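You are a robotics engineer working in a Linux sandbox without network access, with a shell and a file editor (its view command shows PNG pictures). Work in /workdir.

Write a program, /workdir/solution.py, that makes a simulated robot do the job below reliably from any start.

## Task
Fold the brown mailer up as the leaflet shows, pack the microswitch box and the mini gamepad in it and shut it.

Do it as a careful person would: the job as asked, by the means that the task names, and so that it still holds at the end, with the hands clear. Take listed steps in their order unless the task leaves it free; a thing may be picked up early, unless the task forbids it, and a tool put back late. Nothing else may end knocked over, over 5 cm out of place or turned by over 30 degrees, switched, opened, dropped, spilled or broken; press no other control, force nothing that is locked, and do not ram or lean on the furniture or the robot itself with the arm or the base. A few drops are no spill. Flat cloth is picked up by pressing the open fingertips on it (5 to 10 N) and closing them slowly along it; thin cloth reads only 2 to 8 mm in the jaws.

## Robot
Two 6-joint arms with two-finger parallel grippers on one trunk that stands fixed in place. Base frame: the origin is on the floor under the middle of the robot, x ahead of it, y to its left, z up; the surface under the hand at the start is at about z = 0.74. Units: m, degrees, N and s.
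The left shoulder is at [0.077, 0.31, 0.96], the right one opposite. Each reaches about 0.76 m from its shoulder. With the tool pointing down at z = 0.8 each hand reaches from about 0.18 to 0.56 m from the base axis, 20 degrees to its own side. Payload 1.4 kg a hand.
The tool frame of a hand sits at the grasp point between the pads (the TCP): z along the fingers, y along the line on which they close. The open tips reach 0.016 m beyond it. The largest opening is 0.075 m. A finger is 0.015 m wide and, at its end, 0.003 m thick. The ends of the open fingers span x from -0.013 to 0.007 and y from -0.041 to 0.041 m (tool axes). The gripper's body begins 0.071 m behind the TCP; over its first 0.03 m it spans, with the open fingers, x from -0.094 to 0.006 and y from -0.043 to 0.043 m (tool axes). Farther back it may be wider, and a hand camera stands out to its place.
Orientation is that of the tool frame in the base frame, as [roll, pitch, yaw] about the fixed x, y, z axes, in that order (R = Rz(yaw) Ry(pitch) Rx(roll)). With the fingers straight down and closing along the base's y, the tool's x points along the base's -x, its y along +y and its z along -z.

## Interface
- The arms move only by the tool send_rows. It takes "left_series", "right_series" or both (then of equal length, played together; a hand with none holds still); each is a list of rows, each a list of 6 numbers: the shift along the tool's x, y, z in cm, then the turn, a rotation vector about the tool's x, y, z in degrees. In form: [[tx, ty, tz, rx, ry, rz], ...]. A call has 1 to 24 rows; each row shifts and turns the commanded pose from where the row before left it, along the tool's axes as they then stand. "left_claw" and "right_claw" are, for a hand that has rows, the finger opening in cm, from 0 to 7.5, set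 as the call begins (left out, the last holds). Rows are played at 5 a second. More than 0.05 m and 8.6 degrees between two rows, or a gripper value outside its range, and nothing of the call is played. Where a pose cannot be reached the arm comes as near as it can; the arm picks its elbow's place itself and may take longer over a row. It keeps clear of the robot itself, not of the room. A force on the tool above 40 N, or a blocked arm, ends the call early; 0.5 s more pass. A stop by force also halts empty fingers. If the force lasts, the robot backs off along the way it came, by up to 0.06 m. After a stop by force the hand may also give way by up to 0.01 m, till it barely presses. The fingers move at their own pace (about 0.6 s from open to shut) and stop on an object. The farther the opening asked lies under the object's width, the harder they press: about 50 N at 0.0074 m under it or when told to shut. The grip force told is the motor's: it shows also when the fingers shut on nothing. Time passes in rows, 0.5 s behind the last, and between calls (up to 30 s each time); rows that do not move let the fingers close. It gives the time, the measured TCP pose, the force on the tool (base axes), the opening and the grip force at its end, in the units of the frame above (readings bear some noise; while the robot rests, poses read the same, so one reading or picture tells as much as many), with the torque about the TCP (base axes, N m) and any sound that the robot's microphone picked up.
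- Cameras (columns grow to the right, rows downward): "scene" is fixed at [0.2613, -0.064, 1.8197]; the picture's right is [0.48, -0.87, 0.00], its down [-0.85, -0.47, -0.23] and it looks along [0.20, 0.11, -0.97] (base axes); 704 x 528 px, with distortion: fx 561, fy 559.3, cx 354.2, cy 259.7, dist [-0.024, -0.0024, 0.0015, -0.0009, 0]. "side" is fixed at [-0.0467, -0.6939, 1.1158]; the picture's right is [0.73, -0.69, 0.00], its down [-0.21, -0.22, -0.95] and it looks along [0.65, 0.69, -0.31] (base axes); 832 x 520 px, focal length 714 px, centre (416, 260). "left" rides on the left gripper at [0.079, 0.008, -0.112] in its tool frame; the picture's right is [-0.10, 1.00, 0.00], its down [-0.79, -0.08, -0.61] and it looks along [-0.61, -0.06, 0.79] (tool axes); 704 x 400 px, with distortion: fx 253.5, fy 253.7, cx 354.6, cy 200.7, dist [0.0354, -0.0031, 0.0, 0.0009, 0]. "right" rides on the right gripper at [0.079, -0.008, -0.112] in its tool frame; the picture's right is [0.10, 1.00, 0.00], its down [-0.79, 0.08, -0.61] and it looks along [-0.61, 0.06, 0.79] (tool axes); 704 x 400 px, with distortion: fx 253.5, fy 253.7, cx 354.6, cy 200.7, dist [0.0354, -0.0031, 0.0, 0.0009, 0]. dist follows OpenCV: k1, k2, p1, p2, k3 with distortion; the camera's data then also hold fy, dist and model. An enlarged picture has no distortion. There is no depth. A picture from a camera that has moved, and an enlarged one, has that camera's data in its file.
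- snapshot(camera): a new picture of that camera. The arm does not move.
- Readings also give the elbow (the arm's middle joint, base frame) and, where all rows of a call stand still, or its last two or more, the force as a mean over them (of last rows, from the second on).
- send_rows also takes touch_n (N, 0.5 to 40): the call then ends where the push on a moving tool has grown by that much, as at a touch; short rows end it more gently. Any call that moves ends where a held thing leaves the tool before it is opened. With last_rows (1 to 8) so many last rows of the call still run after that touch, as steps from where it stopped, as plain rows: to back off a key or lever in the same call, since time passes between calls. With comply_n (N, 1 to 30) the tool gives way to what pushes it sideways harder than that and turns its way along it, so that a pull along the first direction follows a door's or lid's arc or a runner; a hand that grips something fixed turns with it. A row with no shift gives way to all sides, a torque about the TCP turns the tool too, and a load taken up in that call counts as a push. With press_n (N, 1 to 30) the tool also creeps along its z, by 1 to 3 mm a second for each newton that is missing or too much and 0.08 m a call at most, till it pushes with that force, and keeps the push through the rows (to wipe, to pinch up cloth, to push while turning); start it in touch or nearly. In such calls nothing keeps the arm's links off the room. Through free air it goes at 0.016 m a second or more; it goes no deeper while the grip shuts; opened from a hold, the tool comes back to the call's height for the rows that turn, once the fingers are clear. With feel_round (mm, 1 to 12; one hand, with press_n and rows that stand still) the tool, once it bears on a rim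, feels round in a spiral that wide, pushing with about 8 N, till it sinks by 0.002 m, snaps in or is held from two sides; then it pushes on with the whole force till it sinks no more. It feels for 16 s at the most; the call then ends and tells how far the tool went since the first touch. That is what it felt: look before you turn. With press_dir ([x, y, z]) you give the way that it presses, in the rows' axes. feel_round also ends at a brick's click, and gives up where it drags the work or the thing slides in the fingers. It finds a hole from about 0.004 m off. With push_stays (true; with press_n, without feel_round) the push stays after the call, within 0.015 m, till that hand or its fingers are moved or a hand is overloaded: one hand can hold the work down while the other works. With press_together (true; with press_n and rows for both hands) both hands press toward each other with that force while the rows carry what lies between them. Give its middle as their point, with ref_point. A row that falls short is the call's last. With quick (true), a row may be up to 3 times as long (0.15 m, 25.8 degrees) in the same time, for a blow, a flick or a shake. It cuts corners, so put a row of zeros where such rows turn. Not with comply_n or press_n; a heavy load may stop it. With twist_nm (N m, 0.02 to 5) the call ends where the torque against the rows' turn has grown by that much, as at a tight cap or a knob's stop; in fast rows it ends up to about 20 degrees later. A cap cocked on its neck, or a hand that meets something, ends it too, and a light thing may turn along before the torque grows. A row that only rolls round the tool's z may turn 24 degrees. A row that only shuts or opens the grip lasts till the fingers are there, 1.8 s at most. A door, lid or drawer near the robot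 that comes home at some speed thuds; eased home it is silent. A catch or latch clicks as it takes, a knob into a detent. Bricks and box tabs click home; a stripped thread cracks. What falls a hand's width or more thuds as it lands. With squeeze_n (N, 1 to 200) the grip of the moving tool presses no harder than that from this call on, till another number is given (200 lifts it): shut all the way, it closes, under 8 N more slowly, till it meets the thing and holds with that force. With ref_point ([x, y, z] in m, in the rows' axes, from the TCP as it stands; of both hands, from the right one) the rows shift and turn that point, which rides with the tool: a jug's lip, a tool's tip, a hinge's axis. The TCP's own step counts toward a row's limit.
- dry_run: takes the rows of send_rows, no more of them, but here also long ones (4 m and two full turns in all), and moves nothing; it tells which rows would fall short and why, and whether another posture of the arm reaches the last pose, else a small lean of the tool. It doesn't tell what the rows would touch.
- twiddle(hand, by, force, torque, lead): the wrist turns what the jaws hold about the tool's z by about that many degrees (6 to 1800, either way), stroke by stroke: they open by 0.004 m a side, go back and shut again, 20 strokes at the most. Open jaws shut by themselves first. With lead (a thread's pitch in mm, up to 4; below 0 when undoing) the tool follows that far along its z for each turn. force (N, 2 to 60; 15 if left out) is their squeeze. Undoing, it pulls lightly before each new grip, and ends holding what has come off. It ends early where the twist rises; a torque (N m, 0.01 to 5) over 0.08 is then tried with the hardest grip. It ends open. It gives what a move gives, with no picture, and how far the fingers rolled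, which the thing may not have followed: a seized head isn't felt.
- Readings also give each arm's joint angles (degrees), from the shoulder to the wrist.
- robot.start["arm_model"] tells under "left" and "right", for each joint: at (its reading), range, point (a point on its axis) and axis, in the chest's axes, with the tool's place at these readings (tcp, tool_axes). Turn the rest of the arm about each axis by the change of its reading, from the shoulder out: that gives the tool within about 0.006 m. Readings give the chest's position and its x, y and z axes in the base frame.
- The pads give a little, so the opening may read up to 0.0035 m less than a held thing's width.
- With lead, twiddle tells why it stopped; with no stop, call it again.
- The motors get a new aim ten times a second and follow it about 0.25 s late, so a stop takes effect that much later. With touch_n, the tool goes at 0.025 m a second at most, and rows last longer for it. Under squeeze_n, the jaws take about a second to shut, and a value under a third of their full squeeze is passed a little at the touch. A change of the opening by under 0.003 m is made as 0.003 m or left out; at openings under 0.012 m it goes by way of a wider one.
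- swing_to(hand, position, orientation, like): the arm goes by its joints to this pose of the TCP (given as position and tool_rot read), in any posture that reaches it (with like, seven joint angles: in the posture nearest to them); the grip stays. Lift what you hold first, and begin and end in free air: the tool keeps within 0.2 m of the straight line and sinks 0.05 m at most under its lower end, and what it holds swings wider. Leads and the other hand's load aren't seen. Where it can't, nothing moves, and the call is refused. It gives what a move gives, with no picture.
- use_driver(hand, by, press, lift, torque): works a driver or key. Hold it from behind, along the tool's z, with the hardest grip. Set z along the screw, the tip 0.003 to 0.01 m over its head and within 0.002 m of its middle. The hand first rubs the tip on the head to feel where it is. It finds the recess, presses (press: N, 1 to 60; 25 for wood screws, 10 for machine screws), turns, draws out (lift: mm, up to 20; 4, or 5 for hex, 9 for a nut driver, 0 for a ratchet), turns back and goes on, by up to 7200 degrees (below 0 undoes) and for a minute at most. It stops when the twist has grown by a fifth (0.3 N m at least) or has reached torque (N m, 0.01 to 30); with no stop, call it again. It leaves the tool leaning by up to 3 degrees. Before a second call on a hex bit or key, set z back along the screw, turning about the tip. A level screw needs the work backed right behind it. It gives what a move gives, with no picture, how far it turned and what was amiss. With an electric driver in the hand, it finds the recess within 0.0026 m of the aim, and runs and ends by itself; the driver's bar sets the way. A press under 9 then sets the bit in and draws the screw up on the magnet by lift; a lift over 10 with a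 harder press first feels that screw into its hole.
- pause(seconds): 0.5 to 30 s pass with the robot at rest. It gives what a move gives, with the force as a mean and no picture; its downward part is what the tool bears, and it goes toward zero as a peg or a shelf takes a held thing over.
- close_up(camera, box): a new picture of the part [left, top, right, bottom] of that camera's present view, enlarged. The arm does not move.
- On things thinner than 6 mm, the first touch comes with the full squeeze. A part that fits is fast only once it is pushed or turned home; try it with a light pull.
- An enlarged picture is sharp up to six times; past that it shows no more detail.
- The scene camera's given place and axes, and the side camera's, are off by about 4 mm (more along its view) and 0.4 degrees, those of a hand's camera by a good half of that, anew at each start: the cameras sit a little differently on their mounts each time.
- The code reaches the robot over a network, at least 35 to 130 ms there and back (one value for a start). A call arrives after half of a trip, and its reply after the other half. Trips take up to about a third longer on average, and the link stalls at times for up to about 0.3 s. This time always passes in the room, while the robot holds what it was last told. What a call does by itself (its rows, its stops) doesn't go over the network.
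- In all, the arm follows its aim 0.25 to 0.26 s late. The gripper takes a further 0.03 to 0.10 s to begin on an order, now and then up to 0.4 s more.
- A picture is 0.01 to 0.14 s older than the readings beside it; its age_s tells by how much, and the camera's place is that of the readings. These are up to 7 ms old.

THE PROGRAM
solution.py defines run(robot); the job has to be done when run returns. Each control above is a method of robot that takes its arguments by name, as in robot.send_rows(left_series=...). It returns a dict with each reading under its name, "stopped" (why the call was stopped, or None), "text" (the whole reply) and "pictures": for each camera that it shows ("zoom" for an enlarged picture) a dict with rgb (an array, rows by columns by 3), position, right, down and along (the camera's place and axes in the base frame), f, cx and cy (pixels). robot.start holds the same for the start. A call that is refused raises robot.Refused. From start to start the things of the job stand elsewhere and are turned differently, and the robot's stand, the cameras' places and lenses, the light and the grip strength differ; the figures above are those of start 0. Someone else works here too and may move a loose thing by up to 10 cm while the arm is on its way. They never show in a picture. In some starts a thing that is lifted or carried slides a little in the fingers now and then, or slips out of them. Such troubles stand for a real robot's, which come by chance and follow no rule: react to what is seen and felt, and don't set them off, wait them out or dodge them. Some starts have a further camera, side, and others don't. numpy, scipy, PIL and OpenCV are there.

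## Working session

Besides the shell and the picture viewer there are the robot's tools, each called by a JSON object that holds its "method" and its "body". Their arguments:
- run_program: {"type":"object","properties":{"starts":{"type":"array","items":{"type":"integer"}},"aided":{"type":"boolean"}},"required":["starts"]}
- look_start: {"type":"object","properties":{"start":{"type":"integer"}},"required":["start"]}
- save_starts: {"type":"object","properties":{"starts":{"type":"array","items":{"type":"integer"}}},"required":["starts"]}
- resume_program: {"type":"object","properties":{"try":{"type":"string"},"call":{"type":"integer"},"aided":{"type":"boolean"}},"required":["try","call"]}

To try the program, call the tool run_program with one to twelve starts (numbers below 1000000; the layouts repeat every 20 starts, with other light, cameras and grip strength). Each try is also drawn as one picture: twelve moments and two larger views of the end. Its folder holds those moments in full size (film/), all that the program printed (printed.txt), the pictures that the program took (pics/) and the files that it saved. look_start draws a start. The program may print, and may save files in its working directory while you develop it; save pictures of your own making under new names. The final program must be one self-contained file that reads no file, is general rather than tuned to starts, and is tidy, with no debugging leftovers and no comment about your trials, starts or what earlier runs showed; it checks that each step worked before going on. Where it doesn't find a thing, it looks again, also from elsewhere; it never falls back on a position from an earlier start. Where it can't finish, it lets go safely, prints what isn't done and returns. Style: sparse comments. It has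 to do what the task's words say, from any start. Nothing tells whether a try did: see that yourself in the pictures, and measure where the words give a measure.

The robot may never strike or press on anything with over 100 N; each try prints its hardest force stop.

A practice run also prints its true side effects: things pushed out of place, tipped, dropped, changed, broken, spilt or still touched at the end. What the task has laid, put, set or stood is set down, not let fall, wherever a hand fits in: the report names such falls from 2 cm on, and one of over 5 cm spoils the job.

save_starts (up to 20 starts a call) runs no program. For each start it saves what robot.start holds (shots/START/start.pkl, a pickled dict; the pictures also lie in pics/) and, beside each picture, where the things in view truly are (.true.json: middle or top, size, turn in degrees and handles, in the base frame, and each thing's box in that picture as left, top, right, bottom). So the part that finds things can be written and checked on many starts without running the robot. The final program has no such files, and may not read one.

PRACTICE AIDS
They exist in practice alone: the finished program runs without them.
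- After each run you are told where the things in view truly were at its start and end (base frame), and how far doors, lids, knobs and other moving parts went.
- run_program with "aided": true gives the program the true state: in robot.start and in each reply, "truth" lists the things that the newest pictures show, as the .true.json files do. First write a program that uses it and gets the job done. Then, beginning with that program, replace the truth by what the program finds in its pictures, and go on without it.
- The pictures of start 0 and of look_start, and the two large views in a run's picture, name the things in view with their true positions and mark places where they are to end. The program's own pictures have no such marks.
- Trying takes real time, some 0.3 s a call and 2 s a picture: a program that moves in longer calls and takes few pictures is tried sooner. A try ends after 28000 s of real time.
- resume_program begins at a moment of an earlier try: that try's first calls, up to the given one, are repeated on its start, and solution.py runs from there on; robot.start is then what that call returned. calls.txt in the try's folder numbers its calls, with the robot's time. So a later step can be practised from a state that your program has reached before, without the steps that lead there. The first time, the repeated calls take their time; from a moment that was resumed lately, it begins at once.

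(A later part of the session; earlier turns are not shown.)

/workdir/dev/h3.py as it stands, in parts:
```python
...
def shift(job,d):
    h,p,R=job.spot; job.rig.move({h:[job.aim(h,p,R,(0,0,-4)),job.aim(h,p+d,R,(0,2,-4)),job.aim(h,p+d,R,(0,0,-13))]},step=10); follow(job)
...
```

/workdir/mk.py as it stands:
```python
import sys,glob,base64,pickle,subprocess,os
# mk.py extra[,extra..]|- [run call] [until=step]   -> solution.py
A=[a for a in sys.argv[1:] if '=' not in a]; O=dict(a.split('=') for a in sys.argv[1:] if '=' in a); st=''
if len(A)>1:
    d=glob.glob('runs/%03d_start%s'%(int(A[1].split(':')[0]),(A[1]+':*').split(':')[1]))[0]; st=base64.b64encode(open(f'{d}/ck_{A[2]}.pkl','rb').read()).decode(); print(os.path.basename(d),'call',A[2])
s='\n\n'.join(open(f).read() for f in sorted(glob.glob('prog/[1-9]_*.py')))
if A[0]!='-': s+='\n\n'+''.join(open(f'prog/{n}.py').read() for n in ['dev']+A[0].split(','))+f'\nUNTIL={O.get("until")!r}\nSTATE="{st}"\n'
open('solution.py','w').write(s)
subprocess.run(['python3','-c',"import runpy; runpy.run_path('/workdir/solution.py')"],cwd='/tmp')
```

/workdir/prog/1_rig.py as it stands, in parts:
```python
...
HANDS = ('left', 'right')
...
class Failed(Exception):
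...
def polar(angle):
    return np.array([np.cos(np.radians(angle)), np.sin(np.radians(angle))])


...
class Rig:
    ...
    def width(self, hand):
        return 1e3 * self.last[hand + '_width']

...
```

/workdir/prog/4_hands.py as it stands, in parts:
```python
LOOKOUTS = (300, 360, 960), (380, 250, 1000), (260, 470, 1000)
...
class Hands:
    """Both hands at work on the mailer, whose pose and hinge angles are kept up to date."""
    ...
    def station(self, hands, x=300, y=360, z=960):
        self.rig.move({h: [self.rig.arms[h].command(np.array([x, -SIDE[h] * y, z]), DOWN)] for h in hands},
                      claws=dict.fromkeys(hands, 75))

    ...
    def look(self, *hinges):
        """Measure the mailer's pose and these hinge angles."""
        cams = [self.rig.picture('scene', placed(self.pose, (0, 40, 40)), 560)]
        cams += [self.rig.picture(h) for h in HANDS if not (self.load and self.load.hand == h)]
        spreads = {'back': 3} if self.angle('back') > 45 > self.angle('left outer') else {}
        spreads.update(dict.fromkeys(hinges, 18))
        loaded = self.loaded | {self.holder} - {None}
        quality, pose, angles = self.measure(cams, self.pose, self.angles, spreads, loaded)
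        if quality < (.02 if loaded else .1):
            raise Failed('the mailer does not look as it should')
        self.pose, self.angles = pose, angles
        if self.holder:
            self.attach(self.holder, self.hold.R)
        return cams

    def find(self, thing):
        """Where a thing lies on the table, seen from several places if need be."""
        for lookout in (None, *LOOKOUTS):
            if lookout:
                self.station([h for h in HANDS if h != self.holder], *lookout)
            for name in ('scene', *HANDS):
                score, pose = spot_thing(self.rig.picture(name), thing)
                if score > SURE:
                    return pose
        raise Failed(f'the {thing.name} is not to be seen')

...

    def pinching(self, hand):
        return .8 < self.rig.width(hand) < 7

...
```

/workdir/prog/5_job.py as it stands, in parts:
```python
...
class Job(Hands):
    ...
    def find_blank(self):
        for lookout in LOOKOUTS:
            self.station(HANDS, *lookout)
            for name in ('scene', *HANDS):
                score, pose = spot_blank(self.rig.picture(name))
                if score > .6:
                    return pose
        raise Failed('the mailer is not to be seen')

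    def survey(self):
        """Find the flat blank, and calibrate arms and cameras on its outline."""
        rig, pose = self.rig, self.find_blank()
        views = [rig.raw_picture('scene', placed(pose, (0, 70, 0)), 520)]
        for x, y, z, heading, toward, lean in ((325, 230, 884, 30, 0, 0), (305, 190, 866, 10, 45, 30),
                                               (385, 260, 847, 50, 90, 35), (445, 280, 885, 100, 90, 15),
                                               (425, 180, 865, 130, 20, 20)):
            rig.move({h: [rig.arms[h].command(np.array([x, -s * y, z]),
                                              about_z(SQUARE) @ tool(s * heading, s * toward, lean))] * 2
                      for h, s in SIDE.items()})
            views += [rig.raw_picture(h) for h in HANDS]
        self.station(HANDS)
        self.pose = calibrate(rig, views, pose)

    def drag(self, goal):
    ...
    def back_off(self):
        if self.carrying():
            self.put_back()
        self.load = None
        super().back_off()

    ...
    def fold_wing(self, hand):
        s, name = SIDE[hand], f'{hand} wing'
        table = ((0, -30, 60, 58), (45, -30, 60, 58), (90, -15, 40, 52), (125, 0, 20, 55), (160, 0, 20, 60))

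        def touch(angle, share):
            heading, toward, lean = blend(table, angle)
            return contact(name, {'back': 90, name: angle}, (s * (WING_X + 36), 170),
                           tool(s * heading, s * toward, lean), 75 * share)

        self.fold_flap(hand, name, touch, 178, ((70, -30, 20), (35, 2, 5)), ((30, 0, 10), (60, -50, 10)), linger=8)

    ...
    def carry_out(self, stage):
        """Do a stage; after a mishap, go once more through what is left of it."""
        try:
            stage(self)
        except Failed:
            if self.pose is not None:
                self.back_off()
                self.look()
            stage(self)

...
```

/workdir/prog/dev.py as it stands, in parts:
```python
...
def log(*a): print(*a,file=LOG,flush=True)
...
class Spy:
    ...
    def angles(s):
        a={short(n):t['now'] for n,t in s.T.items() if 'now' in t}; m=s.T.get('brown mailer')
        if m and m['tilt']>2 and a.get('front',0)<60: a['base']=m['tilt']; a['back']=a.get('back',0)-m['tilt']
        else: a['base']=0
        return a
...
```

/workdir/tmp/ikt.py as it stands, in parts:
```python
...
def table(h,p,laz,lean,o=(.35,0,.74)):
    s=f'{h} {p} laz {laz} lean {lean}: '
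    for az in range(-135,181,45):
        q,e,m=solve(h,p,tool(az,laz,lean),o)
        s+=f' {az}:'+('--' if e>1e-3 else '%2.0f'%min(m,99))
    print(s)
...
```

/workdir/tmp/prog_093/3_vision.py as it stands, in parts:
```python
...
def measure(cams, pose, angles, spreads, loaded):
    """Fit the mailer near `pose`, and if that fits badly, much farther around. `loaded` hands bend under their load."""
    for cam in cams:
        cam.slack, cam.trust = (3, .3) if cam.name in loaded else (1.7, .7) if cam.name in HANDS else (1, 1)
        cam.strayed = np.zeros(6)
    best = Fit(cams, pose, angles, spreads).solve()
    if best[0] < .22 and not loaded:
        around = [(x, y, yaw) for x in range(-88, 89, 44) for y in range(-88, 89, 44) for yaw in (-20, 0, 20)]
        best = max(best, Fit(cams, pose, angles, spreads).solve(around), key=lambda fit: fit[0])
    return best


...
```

```bash
cd /workdir && grep -E '[LR]W|ERR' runs/098_start73/log.txt | cut -c1-130
```

```text
  fold_flap r(104 27 122)e(-3 1 6)F(-2 -4 2)w0 RW=26
  fold_flap r(79 11 119)e(-7 -8 1)F(-2 -4 2)w0 lid=4 RW=71
  fold_flap r(54 26 125)e(-14 -3 -1)F(-6 4 0)w0 lid=0 RW=117
  fold_flap r(44 49 124)e(2 0 -4)F(-2 5 -1)w0 back=88 lid=-6 RW=163
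  fold_flap r(44 49 124)e(4 -7 -12)F(1 2 -1)w0 RW=170
  fold_flap r(93 16 120)e(-2 1 2)F(-2 7 -3)w0 lid=-2 RW=89
  see 404 fold_flap (400 -3 -89) RW=89 q0.28 e(3 -1 0) RW/89
  see 408 exp (399 -3 -89) RW=89 q0.29 e(2 -1 0) RW/89
  fold_flap l(-104 27 122)e(1 0 6)F(1 -1 4)w0 LW=26
  fold_flap l(-79 11 119)e(8 -9 0)F(1 -8 3)w0 LW=67 lid=4
  fold_flap l(-54 26 125)e(6 2 -1)F(5 4 0)w0 LW=126 lid=-3
  fold_flap l(-44 49 124)e(-4 0 -6)F(6 6 0)w0 back=88 LW=169 lid=-6
  fold_flap l(-44 49 124)e(-3 -6 -11)F(0 -1 0)w0 LW=172
  fold_flap l(-93 16 120)e(-1 2 0)F(0 5 -2)w0 LW=98 lid=-2
  see 431 fold_flap (400 -3 -89) LW=98 q0.16 e(2 -1 1) LW/98
  see 435 exp (400 -3 -89) LW=98 q0.16 e(3 -1 0) LW/98
end back=89 front=90 LBE=90 LFE=90 LI=102 LO=90 LT=77 LW=98 lid=-1 RBE=90 RFE=90 RI=102 RO=90 RT=77 RW=89 |398 -3 -90
```

```bash
cd /workdir && python3 - <<'E'
def sub(f,a,b,n=1):
    s=open(f).read(); assert s.count(a)>=1,(f,a); assert n==0 or s.count(a)==n,(f,a,s.count(a)); open(f,'w').write(s.replace(a,b))
J='prog/5_job.py'; H='prog/4_hands.py'; V='prog/3_vision.py'
sub(J,"linger=8)","linger=.7)")
sub(V,"for x in range(-88, 89, 44) for y in range(-88, 89, 44) for yaw in (-20, 0, 20)]","for x in range(-132, 133, 44) for y in range(-132, 133, 44) for yaw in (-20, 0, 20)\n                  if np.hypot(x, y) < 145]")
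sub(H,'''        """Measure the mailer's pose and these hinge angles."""
''','''        """Measure the mailer's pose and these hinge angles."""
        if self.holder and self.rig.width(self.holder) < .8:
            raise Failed('the mailer slipped from the hand')
''')
sub(H,'''    def find(self, thing):
        """Where a thing lies on the table, seen from several places if need be."""
        for lookout in (None, *LOOKOUTS):
            if lookout:
                self.station([h for h in HANDS if h != self.holder], *lookout)
''','''    def viewpoints(self):
        """The hands as they stand, and then the free ones at one lookout after the other."""
        yield
        for lookout in LOOKOUTS:
            self.station([h for h in HANDS if h != self.holder], *lookout)
            yield

    def find(self, thing):
        """Where a thing lies on the table."""
        for _ in self.viewpoints():
''')
sub(H,'''    def pinching(self''','''    def recover(self, *hinges):
        self.back_off()
        for _ in self.viewpoints():
            with suppress(Failed):
                return self.look(*hinges)
        raise Failed('the mailer is not to be seen')

    def pinching(self''')
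sub(H,'''                self.back_off()
                self.look(*hinges)
''','''                self.recover(*hinges)
''')
sub(J,'''                self.back_off()
                self.look()
            stage(self)''','''                self.recover()
            stage(self)''')
sub(J,'''        for lookout in LOOKOUTS:
            self.station(HANDS, *lookout)
            for name''','''        self.station(HANDS)
        for _ in self.viewpoints():
            for name''')
E
cat > prog/x.py <<'E'
_drag,_press=Job.drag,Hands.press
def shove(job):
    if not getattr(job,'shoved',0):
        job.shoved=1; r=np.random.default_rng(int(job.edge+abs(job.shift[0])*1e3)); d=np.r_[polar(r.uniform(-100,100))*r.uniform(50,100),r.uniform(-12,12)]
        job.pose=job.pose+d; log('SHOVE',d)
def drag(job,*a):
    if job.rig.robot.start['left_ft_force'][0]>0: shove(job)
    return _drag(job,*a)
def press(job,*a):
    shove(job); return _press(job,*a)
Job.drag=drag; Hands.press=press
E
python3 mk.py aided,x until=crease_back; grep -n "def find_blank" -A10 prog/5_job.py
```

```text
24:    def find_blank(self):
25-        self.station(HANDS)
26-        for _ in self.viewpoints():
27-            for name in ('scene', *HANDS):
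28-                score, pose = spot_blank(self.rig.picture(name))
29-                if score > .6:
30-                    return pose
31-        raise Failed('the mailer is not to be seen')
32-
33-    def survey(self):
34-        """Find the flat blank, and calibrate arms and cameras on its outline."""
```

{"method": "run_program", "body": {"starts": [101,103,104,107,111,118], "aided": true}}

```text
start 101: the program ran to its end; ended at 323 s after 226 calls; force stops 0; side effects: none; picture: runs/099_start101/film.png
truly, at the start (base frame, m): brown mailer middle [0.431, 0.042, 0.741], turned -82.0 degrees; microswitch box middle [0.471, -0.23, 0.748], turned -154.0 degrees; brown mailer inside top [0.435, 0.043, 0.743], turned -82.0 degrees; mini gamepad middle [0.569, 0.373, 0.748], turned -156.0 degrees; brown mailer left inner wall middle [0.405, 0.223, 0.741], turned to -0.0 degrees (shut 90.0, open 0.0); brown mailer right inner wall middle [0.456, -0.139, 0.741], turned to -0.0 degrees (shut 90.0, open 0.0)
truly, at the end (base frame, m): brown mailer middle [0.458, -0.075, 0.792], turned -62.0 degrees; microswitch box middle [0.47, -0.332, 0.748], turned -154.0 degrees; brown mailer inside top [0.46, -0.074, 0.789], turned -62.0 degrees; mini gamepad middle [0.521, 0.363, 0.748], turned -158.0 degrees; brown mailer left inner wall middle [0.374, 0.087, 0.792], turned to 0.1 degrees (shut 90.0, open 0.0); brown mailer left wall top middle [0.388, 0.059, 0.792], turned to 0.2 degrees (shut 90.0, open 0.0); brown mailer left front ear middle [0.396, 0.014, 0.871], turned to 0.0 degrees (shut 90.0, open 0.0); brown mailer left outer wall middle [0.404, 0.03, 0.792], turned to 0.0 degrees (shut 90.0, open 0.0); brown mailer left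 back ear middle [0.441, 0.038, 0.742], turned to -0.0 degrees (shut 90.0, open 0.0); brown mailer right front ear middle [0.496, -0.176, 0.871], turned to 0.0 degrees (shut 90.0, open 0.0); brown mailer right inner wall middle [0.544, -0.236, 0.792], turned to -0.0 degrees (shut 90.0, open 0.0); brown mailer left lid wing middle [0.517, 0.067, 0.744], turned to 0.3 degrees (shut 90.0, open 0.0); brown mailer right wall top middle [0.529, -0.208, 0.792], turned to 0.2 degrees (shut 90.0, open 0.0); brown mailer right outer wall middle [0.513, -0.179, 0.792], turned to 0.2 degrees (shut 90.0, open 0.0); brown mailer front wall middle [0.446, -0.081, 0.872], turned to -0.5 degrees (shut 90.0, open 0.0); brown mailer back wall middle [0.493, -0.057, 0.742], turned to 79.9 degrees (shut 90.0, open 0.0)
truly, parts that move: brown mailer left inner wall turns from 90 (shut) to 0 (open) degrees: -0 at the start, -0 to 0.1 on the way, 0.1 at the end; brown mailer right inner wall turns from 90 (shut) to 0 (open) degrees: -0 at the start, -0 to -0 on the way, -0 at the end; brown mailer left wall top turns from 90 (shut) to 0 (open) degrees: -0 at the start, -0.2 to 0.2 on the way, 0.2 at the end; brown mailer left front ear turns from 90 (shut) to 0 (open) degrees: -0 at the start, -0 to -0 on the way, 0 at the end; brown mailer left outer wall turns from 90 (shut) to 0 (open) degrees: -0 at the start, -0.1 to 1.6 on the way, 0 at the end; brown mailer left back ear turns from 90 (shut) to 0 (open) degrees: 0 at the start, -1.8 to 0.2 on the way, -0 at the end; brown mailer right front ear turns from 90 (shut) to 0 (open) degrees: -0 at the start, -0 to 0.1 on the way, 0 at the end; brown mailer right wall top turns from 90 (shut) to 0 (open) degrees: -0 at the start, -0 to 0.3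 on the way, 0.2 at the end

start 103: the program ran to its end; ended at 235 s after 175 calls; force stops 0; side effects: none; picture: runs/099_start103/film.png
truly, at the start (base frame, m): brown mailer middle [0.267, -0.097, 0.741], turned -65.0 degrees; microswitch box middle [0.301, -0.399, 0.748], turned -4.0 degrees; brown mailer inside top [0.271, -0.095, 0.743], turned -65.0 degrees; mini gamepad middle [0.382, 0.214, 0.748], turned 122.0 degrees; brown mailer left back ear middle [0.295, 0.034, 0.741], turned to 0.0 degrees (shut 90.0, open 0.0); brown mailer left outer wall middle [0.218, 0.011, 0.741], turned to -0.0 degrees (shut 90.0, open 0.0); brown mailer left wall top middle [0.205, 0.04, 0.741], turned to -0.0 degrees (shut 90.0, open 0.0); brown mailer left inner wall middle [0.191, 0.07, 0.741], turned to -0.0 degrees (shut 90.0, open 0.0); brown mailer right inner wall middle [0.343, -0.263, 0.741], turned to -0.0 degrees (shut 90.0, open 0.0); brown mailer left lid wing middle [0.373, 0.059, 0.741], turned to 0.0 degrees (shut 90.0, open 0.0); brown mailer right wall top middle [0.33, -0.234, 0.741], turned to -0.0 degrees (shut 90.0, open 0.0); brown mailer back wall middle [0.341, -0.063, 0.741], turned to -0.0 degrees (shut 90.0, open 0.0); brown mailer left front ear middle [0.15, -0.032, 0.741], turned to -0.0 degrees (shut 90.0, open 0.0); brown mailer right outer wall middle [0.316, -0.204, 0.741], turned to -0.0 degrees (shut 90.0, open 0.0); brown mailer lid middle [0.413, -0.03, 0.741], turned to -0.0 degrees (shut 90.0, open 0.0); brown mailer right front ear middle [0.24, -0.228, 0.741], turned to -0.0 degrees (shut 90.0, open 0.0)
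truly, at the end (base frame, m): brown mailer middle [0.396, -0.002, 0.792], turned -88.0 degrees; microswitch box middle [0.301, -0.399, 0.748], turned -4.0 degrees; brown mailer inside top [0.398, -0.002, 0.789], turned -88.0 degrees; mini gamepad middle [0.369, 0.329, 0.748], turned 122.0 degrees; brown mailer left inner wall middle [0.389, 0.181, 0.792], turned to 0.0 degrees (shut 90.0, open 0.0); brown mailer left front ear middle [0.377, 0.105, 0.871], turned to 0.0 degrees (shut 90.0, open 0.0); brown mailer right inner wall middle [0.404, -0.185, 0.792], turned to -0.0 degrees (shut 90.0, open 0.0); brown mailer left wall top middle [0.39, 0.149, 0.792], turned to 0.1 degrees (shut 90.0, open 0.0); brown mailer right front ear middle [0.386, -0.11, 0.871], turned to 0.0 degrees (shut 90.0, open 0.0); brown mailer right wall top middle [0.402, -0.153, 0.792], turned to 0.1 degrees (shut 90.0, open 0.0); brown mailer left outer wall middle [0.391, 0.116, 0.792], turned to 0.2 degrees (shut 90.0, open 0.0); brown mailer right outer wall middle [0.401, -0.12, 0.792], turned to 0.1 degrees (shut 90.0, open 0.0); brown mailer left back ear middle [0.428, 0.107, 0.742], turned to -0.0 degrees (shut 90.0, open 0.0); brown mailer right back ear middle [0.437, -0.108, 0.742], turned to -0.1 degrees (shut 90.0, open 0.0); brown mailer front wall middle [0.382, -0.003, 0.872], turned to -0.7 degrees (shut 90.0, open 0.0); brown mailer left lid wing middle [0.51, 0.101, 0.742], turned to 0.3 degrees (shut 90.0, open 0.0)
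truly, parts that move: brown mailer left back ear turns from 90 (shut) to 0 (open) degrees: 0 at the start, -0.1 to 0.2 on the way, -0 at the end; brown mailer left outer wall turns from 90 (shut) to 0 (open) degrees: -0 at the start, -0 to 0.5 on the way, 0.2 at the end; brown mailer left wall top turns from 90 (shut) to 0 (open) degrees: -0 at the start, -0 to 0.1 on the way, 0.1 at the end; brown mailer left inner wall turns from 90 (shut) to 0 (open) degrees: -0 at the start, -0 to -0 on the way, 0 at the end; brown mailer right inner wall turns from 90 (shut) to 0 (open) degrees: -0 at the start, -0 to -0 on the way, -0 at the end; brown mailer left lid wing turns from 90 (shut) to 0 (open) degrees: 0 at the start, 0 to 0.3 on the way, 0.3 at the end; brown mailer right wall top turns from 90 (shut) to 0 (open) degrees: -0 at the start, -0 to 0.1 on the way, 0.1 at the end; brown mailer back wall turns from 90 (shut) to 0 (open) degrees: -0 at the start, -0.1 to 138.2 on the way, 80.1 at the end

start 104: the program ran to its end; ended at 180 s after 137 calls; force stops 0; side effects: none; picture: runs/099_start104/film.png
truly, at the start (base frame, m): brown mailer middle [0.33, -0.089, 0.741], turned -63.0 degrees; microswitch box middle [0.398, -0.352, 0.748], turned 110.0 degrees; brown mailer inside top [0.333, -0.087, 0.743], turned -63.0 degrees; mini gamepad middle [0.413, 0.273, 0.748], turned 14.0 degrees; brown mailer right front ear middle [0.308, -0.221, 0.741], turned to -0.0 degrees (shut 90.0, open 0.0); brown mailer right outer wall middle [0.384, -0.194, 0.741], turned to -0.0 degrees (shut 90.0, open 0.0); brown mailer right wall top middle [0.399, -0.223, 0.741], turned to -0.0 degrees (shut 90.0, open 0.0); brown mailer right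 inner wall middle [0.414, -0.252, 0.741], turned to -0.0 degrees (shut 90.0, open 0.0); brown mailer front wall middle [0.258, -0.126, 0.741], turned to 0.0 degrees (shut 90.0, open 0.0); yellow t-shirt middle [0.549, 0.467, 0.772], its own corners (two of the hem, then the upper outer ends) [[0.545, 0.546, 0.741], [0.553, 0.474, 0.741], [0.451, 0.418, 0.741], [0.626, 0.522, 0.741]], the middle of its top edge [0.527, 0.383, 0.745], 20% lying open; brown mailer right back ear middle [0.45, -0.148, 0.741], turned to 0.0 degrees (shut 90.0, open 0.0); brown mailer back wall middle [0.402, -0.052, 0.741], turned to -0.0 degrees (shut 90.0, open 0.0); brown mailer left front ear middle [0.209, -0.031, 0.741], turned to -0.0 degrees (shut 90.0, open 0.0); brown mailer right lid wing middle [0.518, -0.103, 0.741], turned to 0.0 degrees (shut 90.0, open 0.0); brown mailer left outer wall middle [0.275, 0.015, 0.741], turned to -0.0 degrees (shut 90.0, open 0.0); brown mailer lid middle [0.472, -0.015, 0.741], turned to -0.0 degrees (shut 90.0, open 0.0)
truly, at the end (base frame, m): brown mailer middle [0.39, -0.003, 0.792], turned -88.0 degrees; microswitch box middle [0.398, -0.352, 0.748], turned 110.0 degrees; brown mailer inside top [0.392, -0.003, 0.789], turned -88.0 degrees; mini gamepad middle [0.412, 0.333, 0.748], turned 14.0 degrees; brown mailer left inner wall middle [0.382, 0.179, 0.792], turned to 0.0 degrees (shut 90.0, open 0.0); brown mailer right inner wall middle [0.397, -0.186, 0.792], turned to -0.0 degrees (shut 90.0, open 0.0); brown mailer left front ear middle [0.371, 0.104, 0.871], turned to 0.0 degrees (shut 90.0, open 0.0); brown mailer right front ear middle [0.38, -0.111, 0.871], turned to 0.0 degrees (shut 90.0, open 0.0); brown mailer left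 wall top middle [0.384, 0.147, 0.792], turned to 0.0 degrees (shut 90.0, open 0.0); brown mailer right wall top middle [0.396, -0.154, 0.792], turned to 0.0 degrees (shut 90.0, open 0.0); brown mailer left outer wall middle [0.385, 0.115, 0.792], turned to 0.2 degrees (shut 90.0, open 0.0); brown mailer right outer wall middle [0.395, -0.121, 0.792], turned to 0.0 degrees (shut 90.0, open 0.0); brown mailer left back ear middle [0.422, 0.106, 0.742], turned to -0.0 degrees (shut 90.0, open 0.0); brown mailer right back ear middle [0.431, -0.109, 0.742], turned to -0.1 degrees (shut 90.0, open 0.0); brown mailer front wall middle [0.375, -0.004, 0.872], turned to -1.0 degrees (shut 90.0, open 0.0); brown mailer left lid wing middle [0.503, 0.1, 0.742], turned to 0.2 degrees (shut 90.0, open 0.0)
truly, parts that move: brown mailer right front ear turns from 90 (shut) to 0 (open) degrees: -0 at the start, -0 to -0 on the way, 0 at the end; brown mailer right outer wall turns from 90 (shut) to 0 (open) degrees: -0 at the start, -0 to 0.1 on the way, 0 at the end; brown mailer right wall top turns from 90 (shut) to 0 (open) degrees: -0 at the start, -0 to -0 on the way, 0 at the end; brown mailer right inner wall turns from 90 (shut) to 0 (open) degrees: -0 at the start, -0 to -0 on the way, -0 at the end; brown mailer front wall turns from 90 (shut) to 0 (open) degrees: 0 at the start, -2.2 to 6.8 on the way, -1 at the end; brown mailer right back ear turns from 90 (shut) to 0 (open) degrees: 0 at the start, -4.7 to 0.1 on the way, -0.1 at the end; brown mailer back wall turns from 90 (shut) to 0 (open) degrees: -0 at the start, -0 to 138.3 on the way, 80.1 at the end; brown mailer left front ear turns from 90 (shut) to 0 (open) degrees: -0 at the start, -0 to -0 on the way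, 0 at the end

start 107: the program ran to its end; ended at 190 s after 124 calls; force stops 0; side effects: none; picture: runs/099_start107/film.png
truly, at the start (base frame, m): brown mailer middle [0.412, -0.028, 0.741], turned -83.0 degrees; microswitch box middle [0.514, -0.332, 0.748], turned -22.0 degrees; brown mailer inside top [0.416, -0.027, 0.743], turned -83.0 degrees; mini gamepad middle [0.439, 0.347, 0.748], turned -146.0 degrees; brown mailer left front ear middle [0.32, 0.069, 0.741], turned to -0.0 degrees (shut 90.0, open 0.0); brown mailer left inner wall middle [0.389, 0.154, 0.741], turned to -0.0 degrees (shut 90.0, open 0.0); brown mailer left wall top middle [0.393, 0.122, 0.741], turned to -0.0 degrees (shut 90.0, open 0.0); brown mailer left outer wall middle [0.397, 0.089, 0.741], turned to -0.0 degrees (shut 90.0, open 0.0); brown mailer left back ear middle [0.477, 0.089, 0.741], turned to 0.0 degrees (shut 90.0, open 0.0); brown mailer front wall middle [0.332, -0.038, 0.741], turned to 0.0 degrees (shut 90.0, open 0.0); brown mailer back wall middle [0.493, -0.017, 0.741], turned to -0.0 degrees (shut 90.0, open 0.0); brown mailer left lid wing middle [0.559, 0.091, 0.741], turned to 0.0 degrees (shut 90.0, open 0.0); brown mailer right front ear middle [0.347, -0.144, 0.741], turned to -0.0 degrees (shut 90.0, open 0.0); brown mailer lid middle [0.572, -0.007, 0.741], turned to -0.0 degrees (shut 90.0, open 0.0); brown mailer right outer wall middle [0.428, -0.145, 0.741], turned to -0.0 degrees (shut 90.0, open 0.0); brown mailer right back ear middle [0.505, -0.124, 0.741], turned to 0.0 degrees (shut 90.0, open 0.0)
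truly, at the end (base frame, m): brown mailer middle [0.384, 0.007, 0.793], turned -85.0 degrees; microswitch box middle [0.514, -0.332, 0.748], turned -22.0 degrees; brown mailer inside top [0.386, 0.007, 0.789], turned -85.0 degrees; mini gamepad middle [0.439, 0.347, 0.748], turned -146.0 degrees; brown mailer left inner wall middle [0.367, 0.189, 0.792], turned to -0.0 degrees (shut 90.0, open 0.0); brown mailer left front ear middle [0.362, 0.113, 0.871], turned to 0.0 degrees (shut 90.0, open 0.0); brown mailer left wall top middle [0.37, 0.157, 0.792], turned to 0.2 degrees (shut 90.0, open 0.0); brown mailer right inner wall middle [0.398, -0.175, 0.792], turned to -0.0 degrees (shut 90.0, open 0.0); brown mailer right front ear middle [0.38, -0.101, 0.871], turned to 0.0 degrees (shut 90.0, open 0.0); brown mailer right wall top middle [0.396, -0.144, 0.792], turned to 0.1 degrees (shut 90.0, open 0.0); brown mailer left outer wall middle [0.373, 0.124, 0.793], turned to -0.6 degrees (shut 90.0, open 0.0); brown mailer right outer wall middle [0.393, -0.111, 0.793], turned to -0.5 degrees (shut 90.0, open 0.0); brown mailer left back ear middle [0.41, 0.117, 0.742], turned to -0.0 degrees (shut 90.0, open 0.0); brown mailer right back ear middle [0.428, -0.097, 0.742], turned to -0.1 degrees (shut 90.0, open 0.0); brown mailer front wall middle [0.371, 0.006, 0.872], turned to -0.8 degrees (shut 90.0, open 0.0); brown mailer left lid wing middle [0.492, 0.115, 0.742], turned to 0.2 degrees (shut 90.0, open 0.0)
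truly, parts that move: brown mailer left front ear turns from 90 (shut) to 0 (open) degrees: -0 at the start, -0 to -0 on the way, 0 at the end; brown mailer left inner wall turns from 90 (shut) to 0 (open) degrees: -0 at the start, -0 to -0 on the way, -0 at the end; brown mailer left wall top turns from 90 (shut) to 0 (open) degrees: -0 at the start, -0 to 0.3 on the way, 0.2 at the end; brown mailer left outer wall turns from 90 (shut) to 0 (open) degrees: -0 at the start, -0.6 to 1 on the way, -0.6 at the end; brown mailer left back ear turns from 90 (shut) to 0 (open) degrees: 0 at the start, -0.5 to 0.1 on the way, -0 at the end; brown mailer front wall turns from 90 (shut) to 0 (open) degrees: 0 at the start, -2.7 to 6.7 on the way, -0.8 at the end; brown mailer back wall turns from 90 (shut) to 0 (open) degrees: -0 at the start, -0 to 139.3 on the way, 81.3 at the end; brown mailer left lid wing turns from 90 (shut) to 0 (open) degrees: 0 at the start, 0 to 0.2 on the way, 0.2 at the end

start 111: the program ran to its end; ended at 271 s after 239 calls; force stops 0; side effects: none; picture: runs/099_start111/film.png
truly, at the start (base frame, m): brown mailer middle [0.324, 0.063, 0.741], turned -123.0 degrees; microswitch box middle [0.38, -0.229, 0.748], turned -105.0 degrees; brown mailer inside top [0.327, 0.06, 0.743], turned -123.0 degrees; mini gamepad middle [0.423, 0.424, 0.748], turned 11.0 degrees; brown mailer right outer wall middle [0.26, -0.037, 0.741], turned to -0.0 degrees (shut 90.0, open 0.0); brown mailer right wall top middle [0.242, -0.064, 0.741], turned to -0.0 degrees (shut 90.0, open 0.0); brown mailer right inner wall middle [0.225, -0.091, 0.741], turned to -0.0 degrees (shut 90.0, open 0.0); brown mailer right back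 ear middle [0.333, -0.071, 0.741], turned to 0.0 degrees (shut 90.0, open 0.0); brown mailer right front ear middle [0.199, 0.015, 0.741], turned to -0.0 degrees (shut 90.0, open 0.0); brown mailer right lid wing middle [0.406, -0.107, 0.741], turned to 0.0 degrees (shut 90.0, open 0.0); brown mailer back wall middle [0.392, 0.019, 0.741], turned to -0.0 degrees (shut 90.0, open 0.0); brown mailer front wall middle [0.256, 0.106, 0.741], turned to 0.0 degrees (shut 90.0, open 0.0); brown mailer lid middle [0.459, -0.024, 0.741], turned to -0.0 degrees (shut 90.0, open 0.0); brown mailer left back ear middle [0.449, 0.11, 0.741], turned to 0.0 degrees (shut 90.0, open 0.0); brown mailer tuck flap middle [0.522, -0.065, 0.741], turned to -0.0 degrees (shut 90.0, open 0.0); brown mailer left outer wall middle [0.387, 0.162, 0.741], turned to -0.0 degrees (shut 90.0, open 0.0)
truly, at the end (base frame, m): brown mailer middle [0.384, 0.005, 0.792], turned -83.0 degrees; microswitch box middle [0.38, -0.332, 0.748], turned -105.0 degrees; brown mailer inside top [0.386, 0.005, 0.789], turned -83.0 degrees; mini gamepad middle [0.423, 0.424, 0.748], turned 11.0 degrees; brown mailer left inner wall middle [0.363, 0.186, 0.792], turned to 0.0 degrees (shut 90.0, open 0.0); brown mailer left front ear middle [0.358, 0.11, 0.871], turned to 0.1 degrees (shut 90.0, open 0.0); brown mailer left wall top middle [0.367, 0.154, 0.792], turned to -0.2 degrees (shut 90.0, open 0.0); brown mailer right front ear middle [0.383, -0.104, 0.871], turned to 0.0 degrees (shut 90.0, open 0.0); brown mailer right inner wall middle [0.406, -0.177, 0.792], turned to -0.0 degrees (shut 90.0, open 0.0); brown mailer left outer wall middle [0.371, 0.122, 0.792], turned to 0.2 degrees (shut 90.0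, open 0.0); brown mailer right wall top middle [0.402, -0.145, 0.792], turned to -0.0 degrees (shut 90.0, open 0.0); brown mailer right outer wall middle [0.398, -0.113, 0.792], turned to 0.4 degrees (shut 90.0, open 0.0); brown mailer left back ear middle [0.408, 0.116, 0.742], turned to -0.0 degrees (shut 90.0, open 0.0); brown mailer right back ear middle [0.433, -0.098, 0.742], turned to -0.1 degrees (shut 90.0, open 0.0); brown mailer front wall middle [0.37, 0.003, 0.872], turned to -0.9 degrees (shut 90.0, open 0.0); brown mailer left lid wing middle [0.49, 0.116, 0.742], turned to 0.3 degrees (shut 90.0, open 0.0)
truly, parts that move: brown mailer right outer wall turns from 90 (shut) to 0 (open) degrees: -0 at the start, -0.2 to 2.1 on the way, 0.4 at the end; brown mailer right wall top turns from 90 (shut) to 0 (open) degrees: -0 at the start, -0 to -0 on the way, -0 at the end; brown mailer right inner wall turns from 90 (shut) to 0 (open) degrees: -0 at the start, -0 to -0 on the way, -0 at the end; brown mailer right back ear turns from 90 (shut) to 0 (open) degrees: 0 at the start, -4.7 to 0.2 on the way, -0.1 at the end; brown mailer right front ear turns from 90 (shut) to 0 (open) degrees: -0 at the start, -0 to -0 on the way, 0 at the end; brown mailer right lid wing turns from 90 (shut) to 0 (open) degrees: 0 at the start, 0 to 0.2 on the way, 0.2 at the end; brown mailer back wall turns from 90 (shut) to 0 (open) degrees: -0 at the start, -0 to 138.3 on the way, 80.2 at the end; brown mailer front wall turns from 90 (shut) to 0 (open) degrees: 0 at the start, -3 to 6.1 on the way, -0.9 at the end

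start 118: the program ran to its end; ended at 188 s after 132 calls; force stops 0; side effects: none; picture: runs/099_start118/film.png
truly, at the start (base frame, m): brown mailer middle [0.428, -0.063, 0.741], turned -104.0 degrees; microswitch box middle [0.416, -0.368, 0.748], turned -135.0 degrees; brown mailer inside top [0.432, -0.063, 0.743], turned -104.0 degrees; mini gamepad middle [0.524, 0.317, 0.748], turned -168.0 degrees; brown mailer right front ear middle [0.325, -0.148, 0.741], turned to -0.0 degrees (shut 90.0, open 0.0); brown mailer right wall top middle [0.391, -0.209, 0.741], turned to -0.0 degrees (shut 90.0, open 0.0); brown mailer right outer wall middle [0.399, -0.177, 0.741], turned to -0.0 degrees (shut 90.0, open 0.0); brown mailer right inner wall middle [0.384, -0.24, 0.741], turned to -0.0 degrees (shut 90.0, open 0.0); brown mailer right back ear middle [0.479, -0.186, 0.741], turned to 0.0 degrees (shut 90.0, open 0.0); brown mailer front wall middle [0.35, -0.043, 0.741], turned to 0.0 degrees (shut 90.0, open 0.0); brown mailer back wall middle [0.507, -0.082, 0.741], turned to -0.0 degrees (shut 90.0, open 0.0); brown mailer right lid wing middle [0.56, -0.197, 0.741], turned to 0.0 degrees (shut 90.0, open 0.0); brown mailer left front ear middle [0.377, 0.061, 0.741], turned to -0.0 degrees (shut 90.0, open 0.0); brown mailer lid middle [0.584, -0.101, 0.741], turned to -0.0 degrees (shut 90.0, open 0.0); brown mailer left outer wall middle [0.456, 0.052, 0.741], turned to -0.0 degrees (shut 90.0, open 0.0); brown mailer left back ear middle [0.531, 0.023, 0.741], turned to 0.0 degrees (shut 90.0, open 0.0)
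truly, at the end (base frame, m): brown mailer middle [0.384, 0.004, 0.793], turned -82.0 degrees; microswitch box middle [0.416, -0.368, 0.748], turned -135.0 degrees; brown mailer inside top [0.386, 0.004, 0.789], turned -82.0 degrees; mini gamepad middle [0.524, 0.317, 0.748], turned -168.0 degrees; brown mailer left inner wall middle [0.36, 0.185, 0.792], turned to -0.0 degrees (shut 90.0, open 0.0); brown mailer left front ear middle [0.358, 0.109, 0.871], turned to 0.0 degrees (shut 90.0, open 0.0); brown mailer left wall top middle [0.364, 0.153, 0.792], turned to 0.2 degrees (shut 90.0, open 0.0); brown mailer right inner wall middle [0.408, -0.177, 0.793], turned to 0.4 degrees (shut 90.0, open 0.0); brown mailer right front ear middle [0.386, -0.104, 0.871], turned to 0.0 degrees (shut 90.0, open 0.0); brown mailer left outer wall middle [0.368, 0.121, 0.793], turned to -0.4 degrees (shut 90.0, open 0.0); brown mailer right wall top middle [0.404, -0.146, 0.792], turned to 0.1 degrees (shut 90.0, open 0.0); brown mailer right outer wall middle [0.399, -0.113, 0.793], turned to -0.2 degrees (shut 90.0, open 0.0); brown mailer left back ear middle [0.405, 0.115, 0.742], turned to -0.0 degrees (shut 90.0, open 0.0); brown mailer right back ear middle [0.434, -0.098, 0.742], turned to -0.0 degrees (shut 90.0, open 0.0); brown mailer front wall middle [0.372, 0.002, 0.872], turned to -0.4 degrees (shut 90.0, open 0.0); brown mailer left lid wing middle [0.487, 0.117, 0.742], turned to 0.3 degrees (shut 90.0, open 0.0)
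truly, parts that move: brown mailer right front ear turns from 90 (shut) to 0 (open) degrees: -0 at the start, -0 to -0 on the way, 0 at the end; brown mailer right wall top turns from 90 (shut) to 0 (open) degrees: -0 at the start, -0.4 to 0.1 on the way, 0.1 at the end; brown mailer right outer wall turns from 90 (shut) to 0 (open) degrees: -0 at the start, -0.3 to 2.2 on the way, -0.2 at the end; brown mailer right inner wall turns from 90 (shut) to 0 (open) degrees: -0 at the start, -0 to 0.4 on the way, 0.4 at the end; brown mailer right back ear turns from 90 (shut) to 0 (open) degrees: 0 at the start, -5.4 to 0.2 on the way, -0 at the end; brown mailer front wall turns from 90 (shut) to 0 (open) degrees: 0 at the start, -1.3 to 6.7 on the way, -0.4 at the end; brown mailer back wall turns from 90 (shut) to 0 (open) degrees: -0 at the start, -0 to 139.5 on the way, 81.2 at the end; brown mailer right lid wing turns from 90 (shut) to 0 (open) degrees: 0 at the start, 0 to 0.1 on the way, 0.1 at the end
```

```bash
cd /workdir; for d in runs/099*; do echo "## $d"; grep -E '^(VIS|MISHAP|ERR|end|SHOVE|==)|>> [^h]|thud' $d/log.txt | awk '/SHOVE/{f=1} f' | cut -c1-150 | sed -E "s/^== //; s/\('counted', [0-9]+\), //"; done
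```

```text
## runs/099_start101
SHOVE [14.4 93.4 -4.7]
VIS! 73 drag (412 63 -85) q-0.07 e(-7 59 -2) 
MISHAP the mailer does not look as it should [('drag', 1884), ('drag', 1076)]
111 drag*2 t118  |417 0 -89
133 tip_base t161 
VIS! 141 drag (396 3 -86) base=69 q-0.04 e(14 4 0) base/5
MISHAP the mailer does not look as it should [('drag', 1884), ('drag', 1076)]
178 drag*2 t214  |345 0 -84
MISHAP the left hand cannot reach its place [('crease_back', 1140), ('fly', 859)]
226 crease_back*2 t323 
end base=80 lid=3 |420 -95 -63
## runs/099_start103
SHOVE [58.8 14.   8.2]
VIS! 106 lift_edge (395 -15 -67) base=76 q-0.06 e(42 -15 22) base/0
MISHAP the mailer does not look as it should [('tip_base', 1106), ('lift_edge', 1093)]
159 tip_base*2 t188 
175 crease_back t235 
end base=80 front=-1 |353 -3 -88
## runs/099_start104
SHOVE [81.6 46.5  8.9]
VIS! 62 drag (394 -34 -72) q-0.11 e(100 25 3) 
MISHAP the mailer does not look as it should [('drag', 1884), ('drag', 1076)]
99 drag*2 t92  |346 -3 -88
121 tip_base t135 
137 crease_back t180 
end base=80 front=-1 |347 -4 -88
## runs/099_start107
SHOVE [ 15.3 -51.3 -10.9]
   >> left hand out of reach, approached as far as the arm can: row 13 (row 13: the arm would meet the other arm; short by 0.005 m and 1.0 degrees)
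MISHAP an arm was stopped on its way [('tip_base', 1105), ('press', 1886)]
94 tip_base*2 t124 
108 drag t144 base=28 |340 3 -85
124 crease_back t190 
end base=81 front=-1 LO=-1 |341 3 -85
## runs/099_start111
SHOVE [ 96.1   6.  -11. ]
VIS! 67 drag (386 54 -116) q-0.08 e(77 31 -1) 
MISHAP the mailer does not look as it should [('drag', 1884), ('drag', 1076)]
103 drag*2 t96  |353 5 -93
   >> right hand out of reach, approached as far as the arm can: row 16 (row 16: the arm would meet the other arm; short by 0.007 m and 0.0 degrees)
MISHAP an arm was stopped on its way [('tip_base', 1106), ('lift_edge', 1090)]
   >> right hand out of reach, approached as far as the arm can: row 16 (row 16: the arm would meet the other arm; short by 0.003 m and 0.0 degrees)
MISHAP an arm was stopped on its way [('tip_base', 1106), ('lift_edge', 1090)]
197 tip_base*3 t199 
223 drag t227 base=27 |341 0 -84
239 crease_back t271 
end base=80 front=-1 |342 -0 -83
## runs/099_start118
SHOVE [ 38.1 -83.1  -6.7]
VIS! 39 drag (439 -97 -98) q-0.14 e(46 -68 2) 
MISHAP the mailer does not look as it should [('drag', 1884), ('drag', 1076)]
74 drag*2 t77  |370 -1 -91
96 tip_base t120 
116 drag t144 base=28 |340 -1 -83
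132 crease_back t188 
end base=81 |341 -2 -82
```

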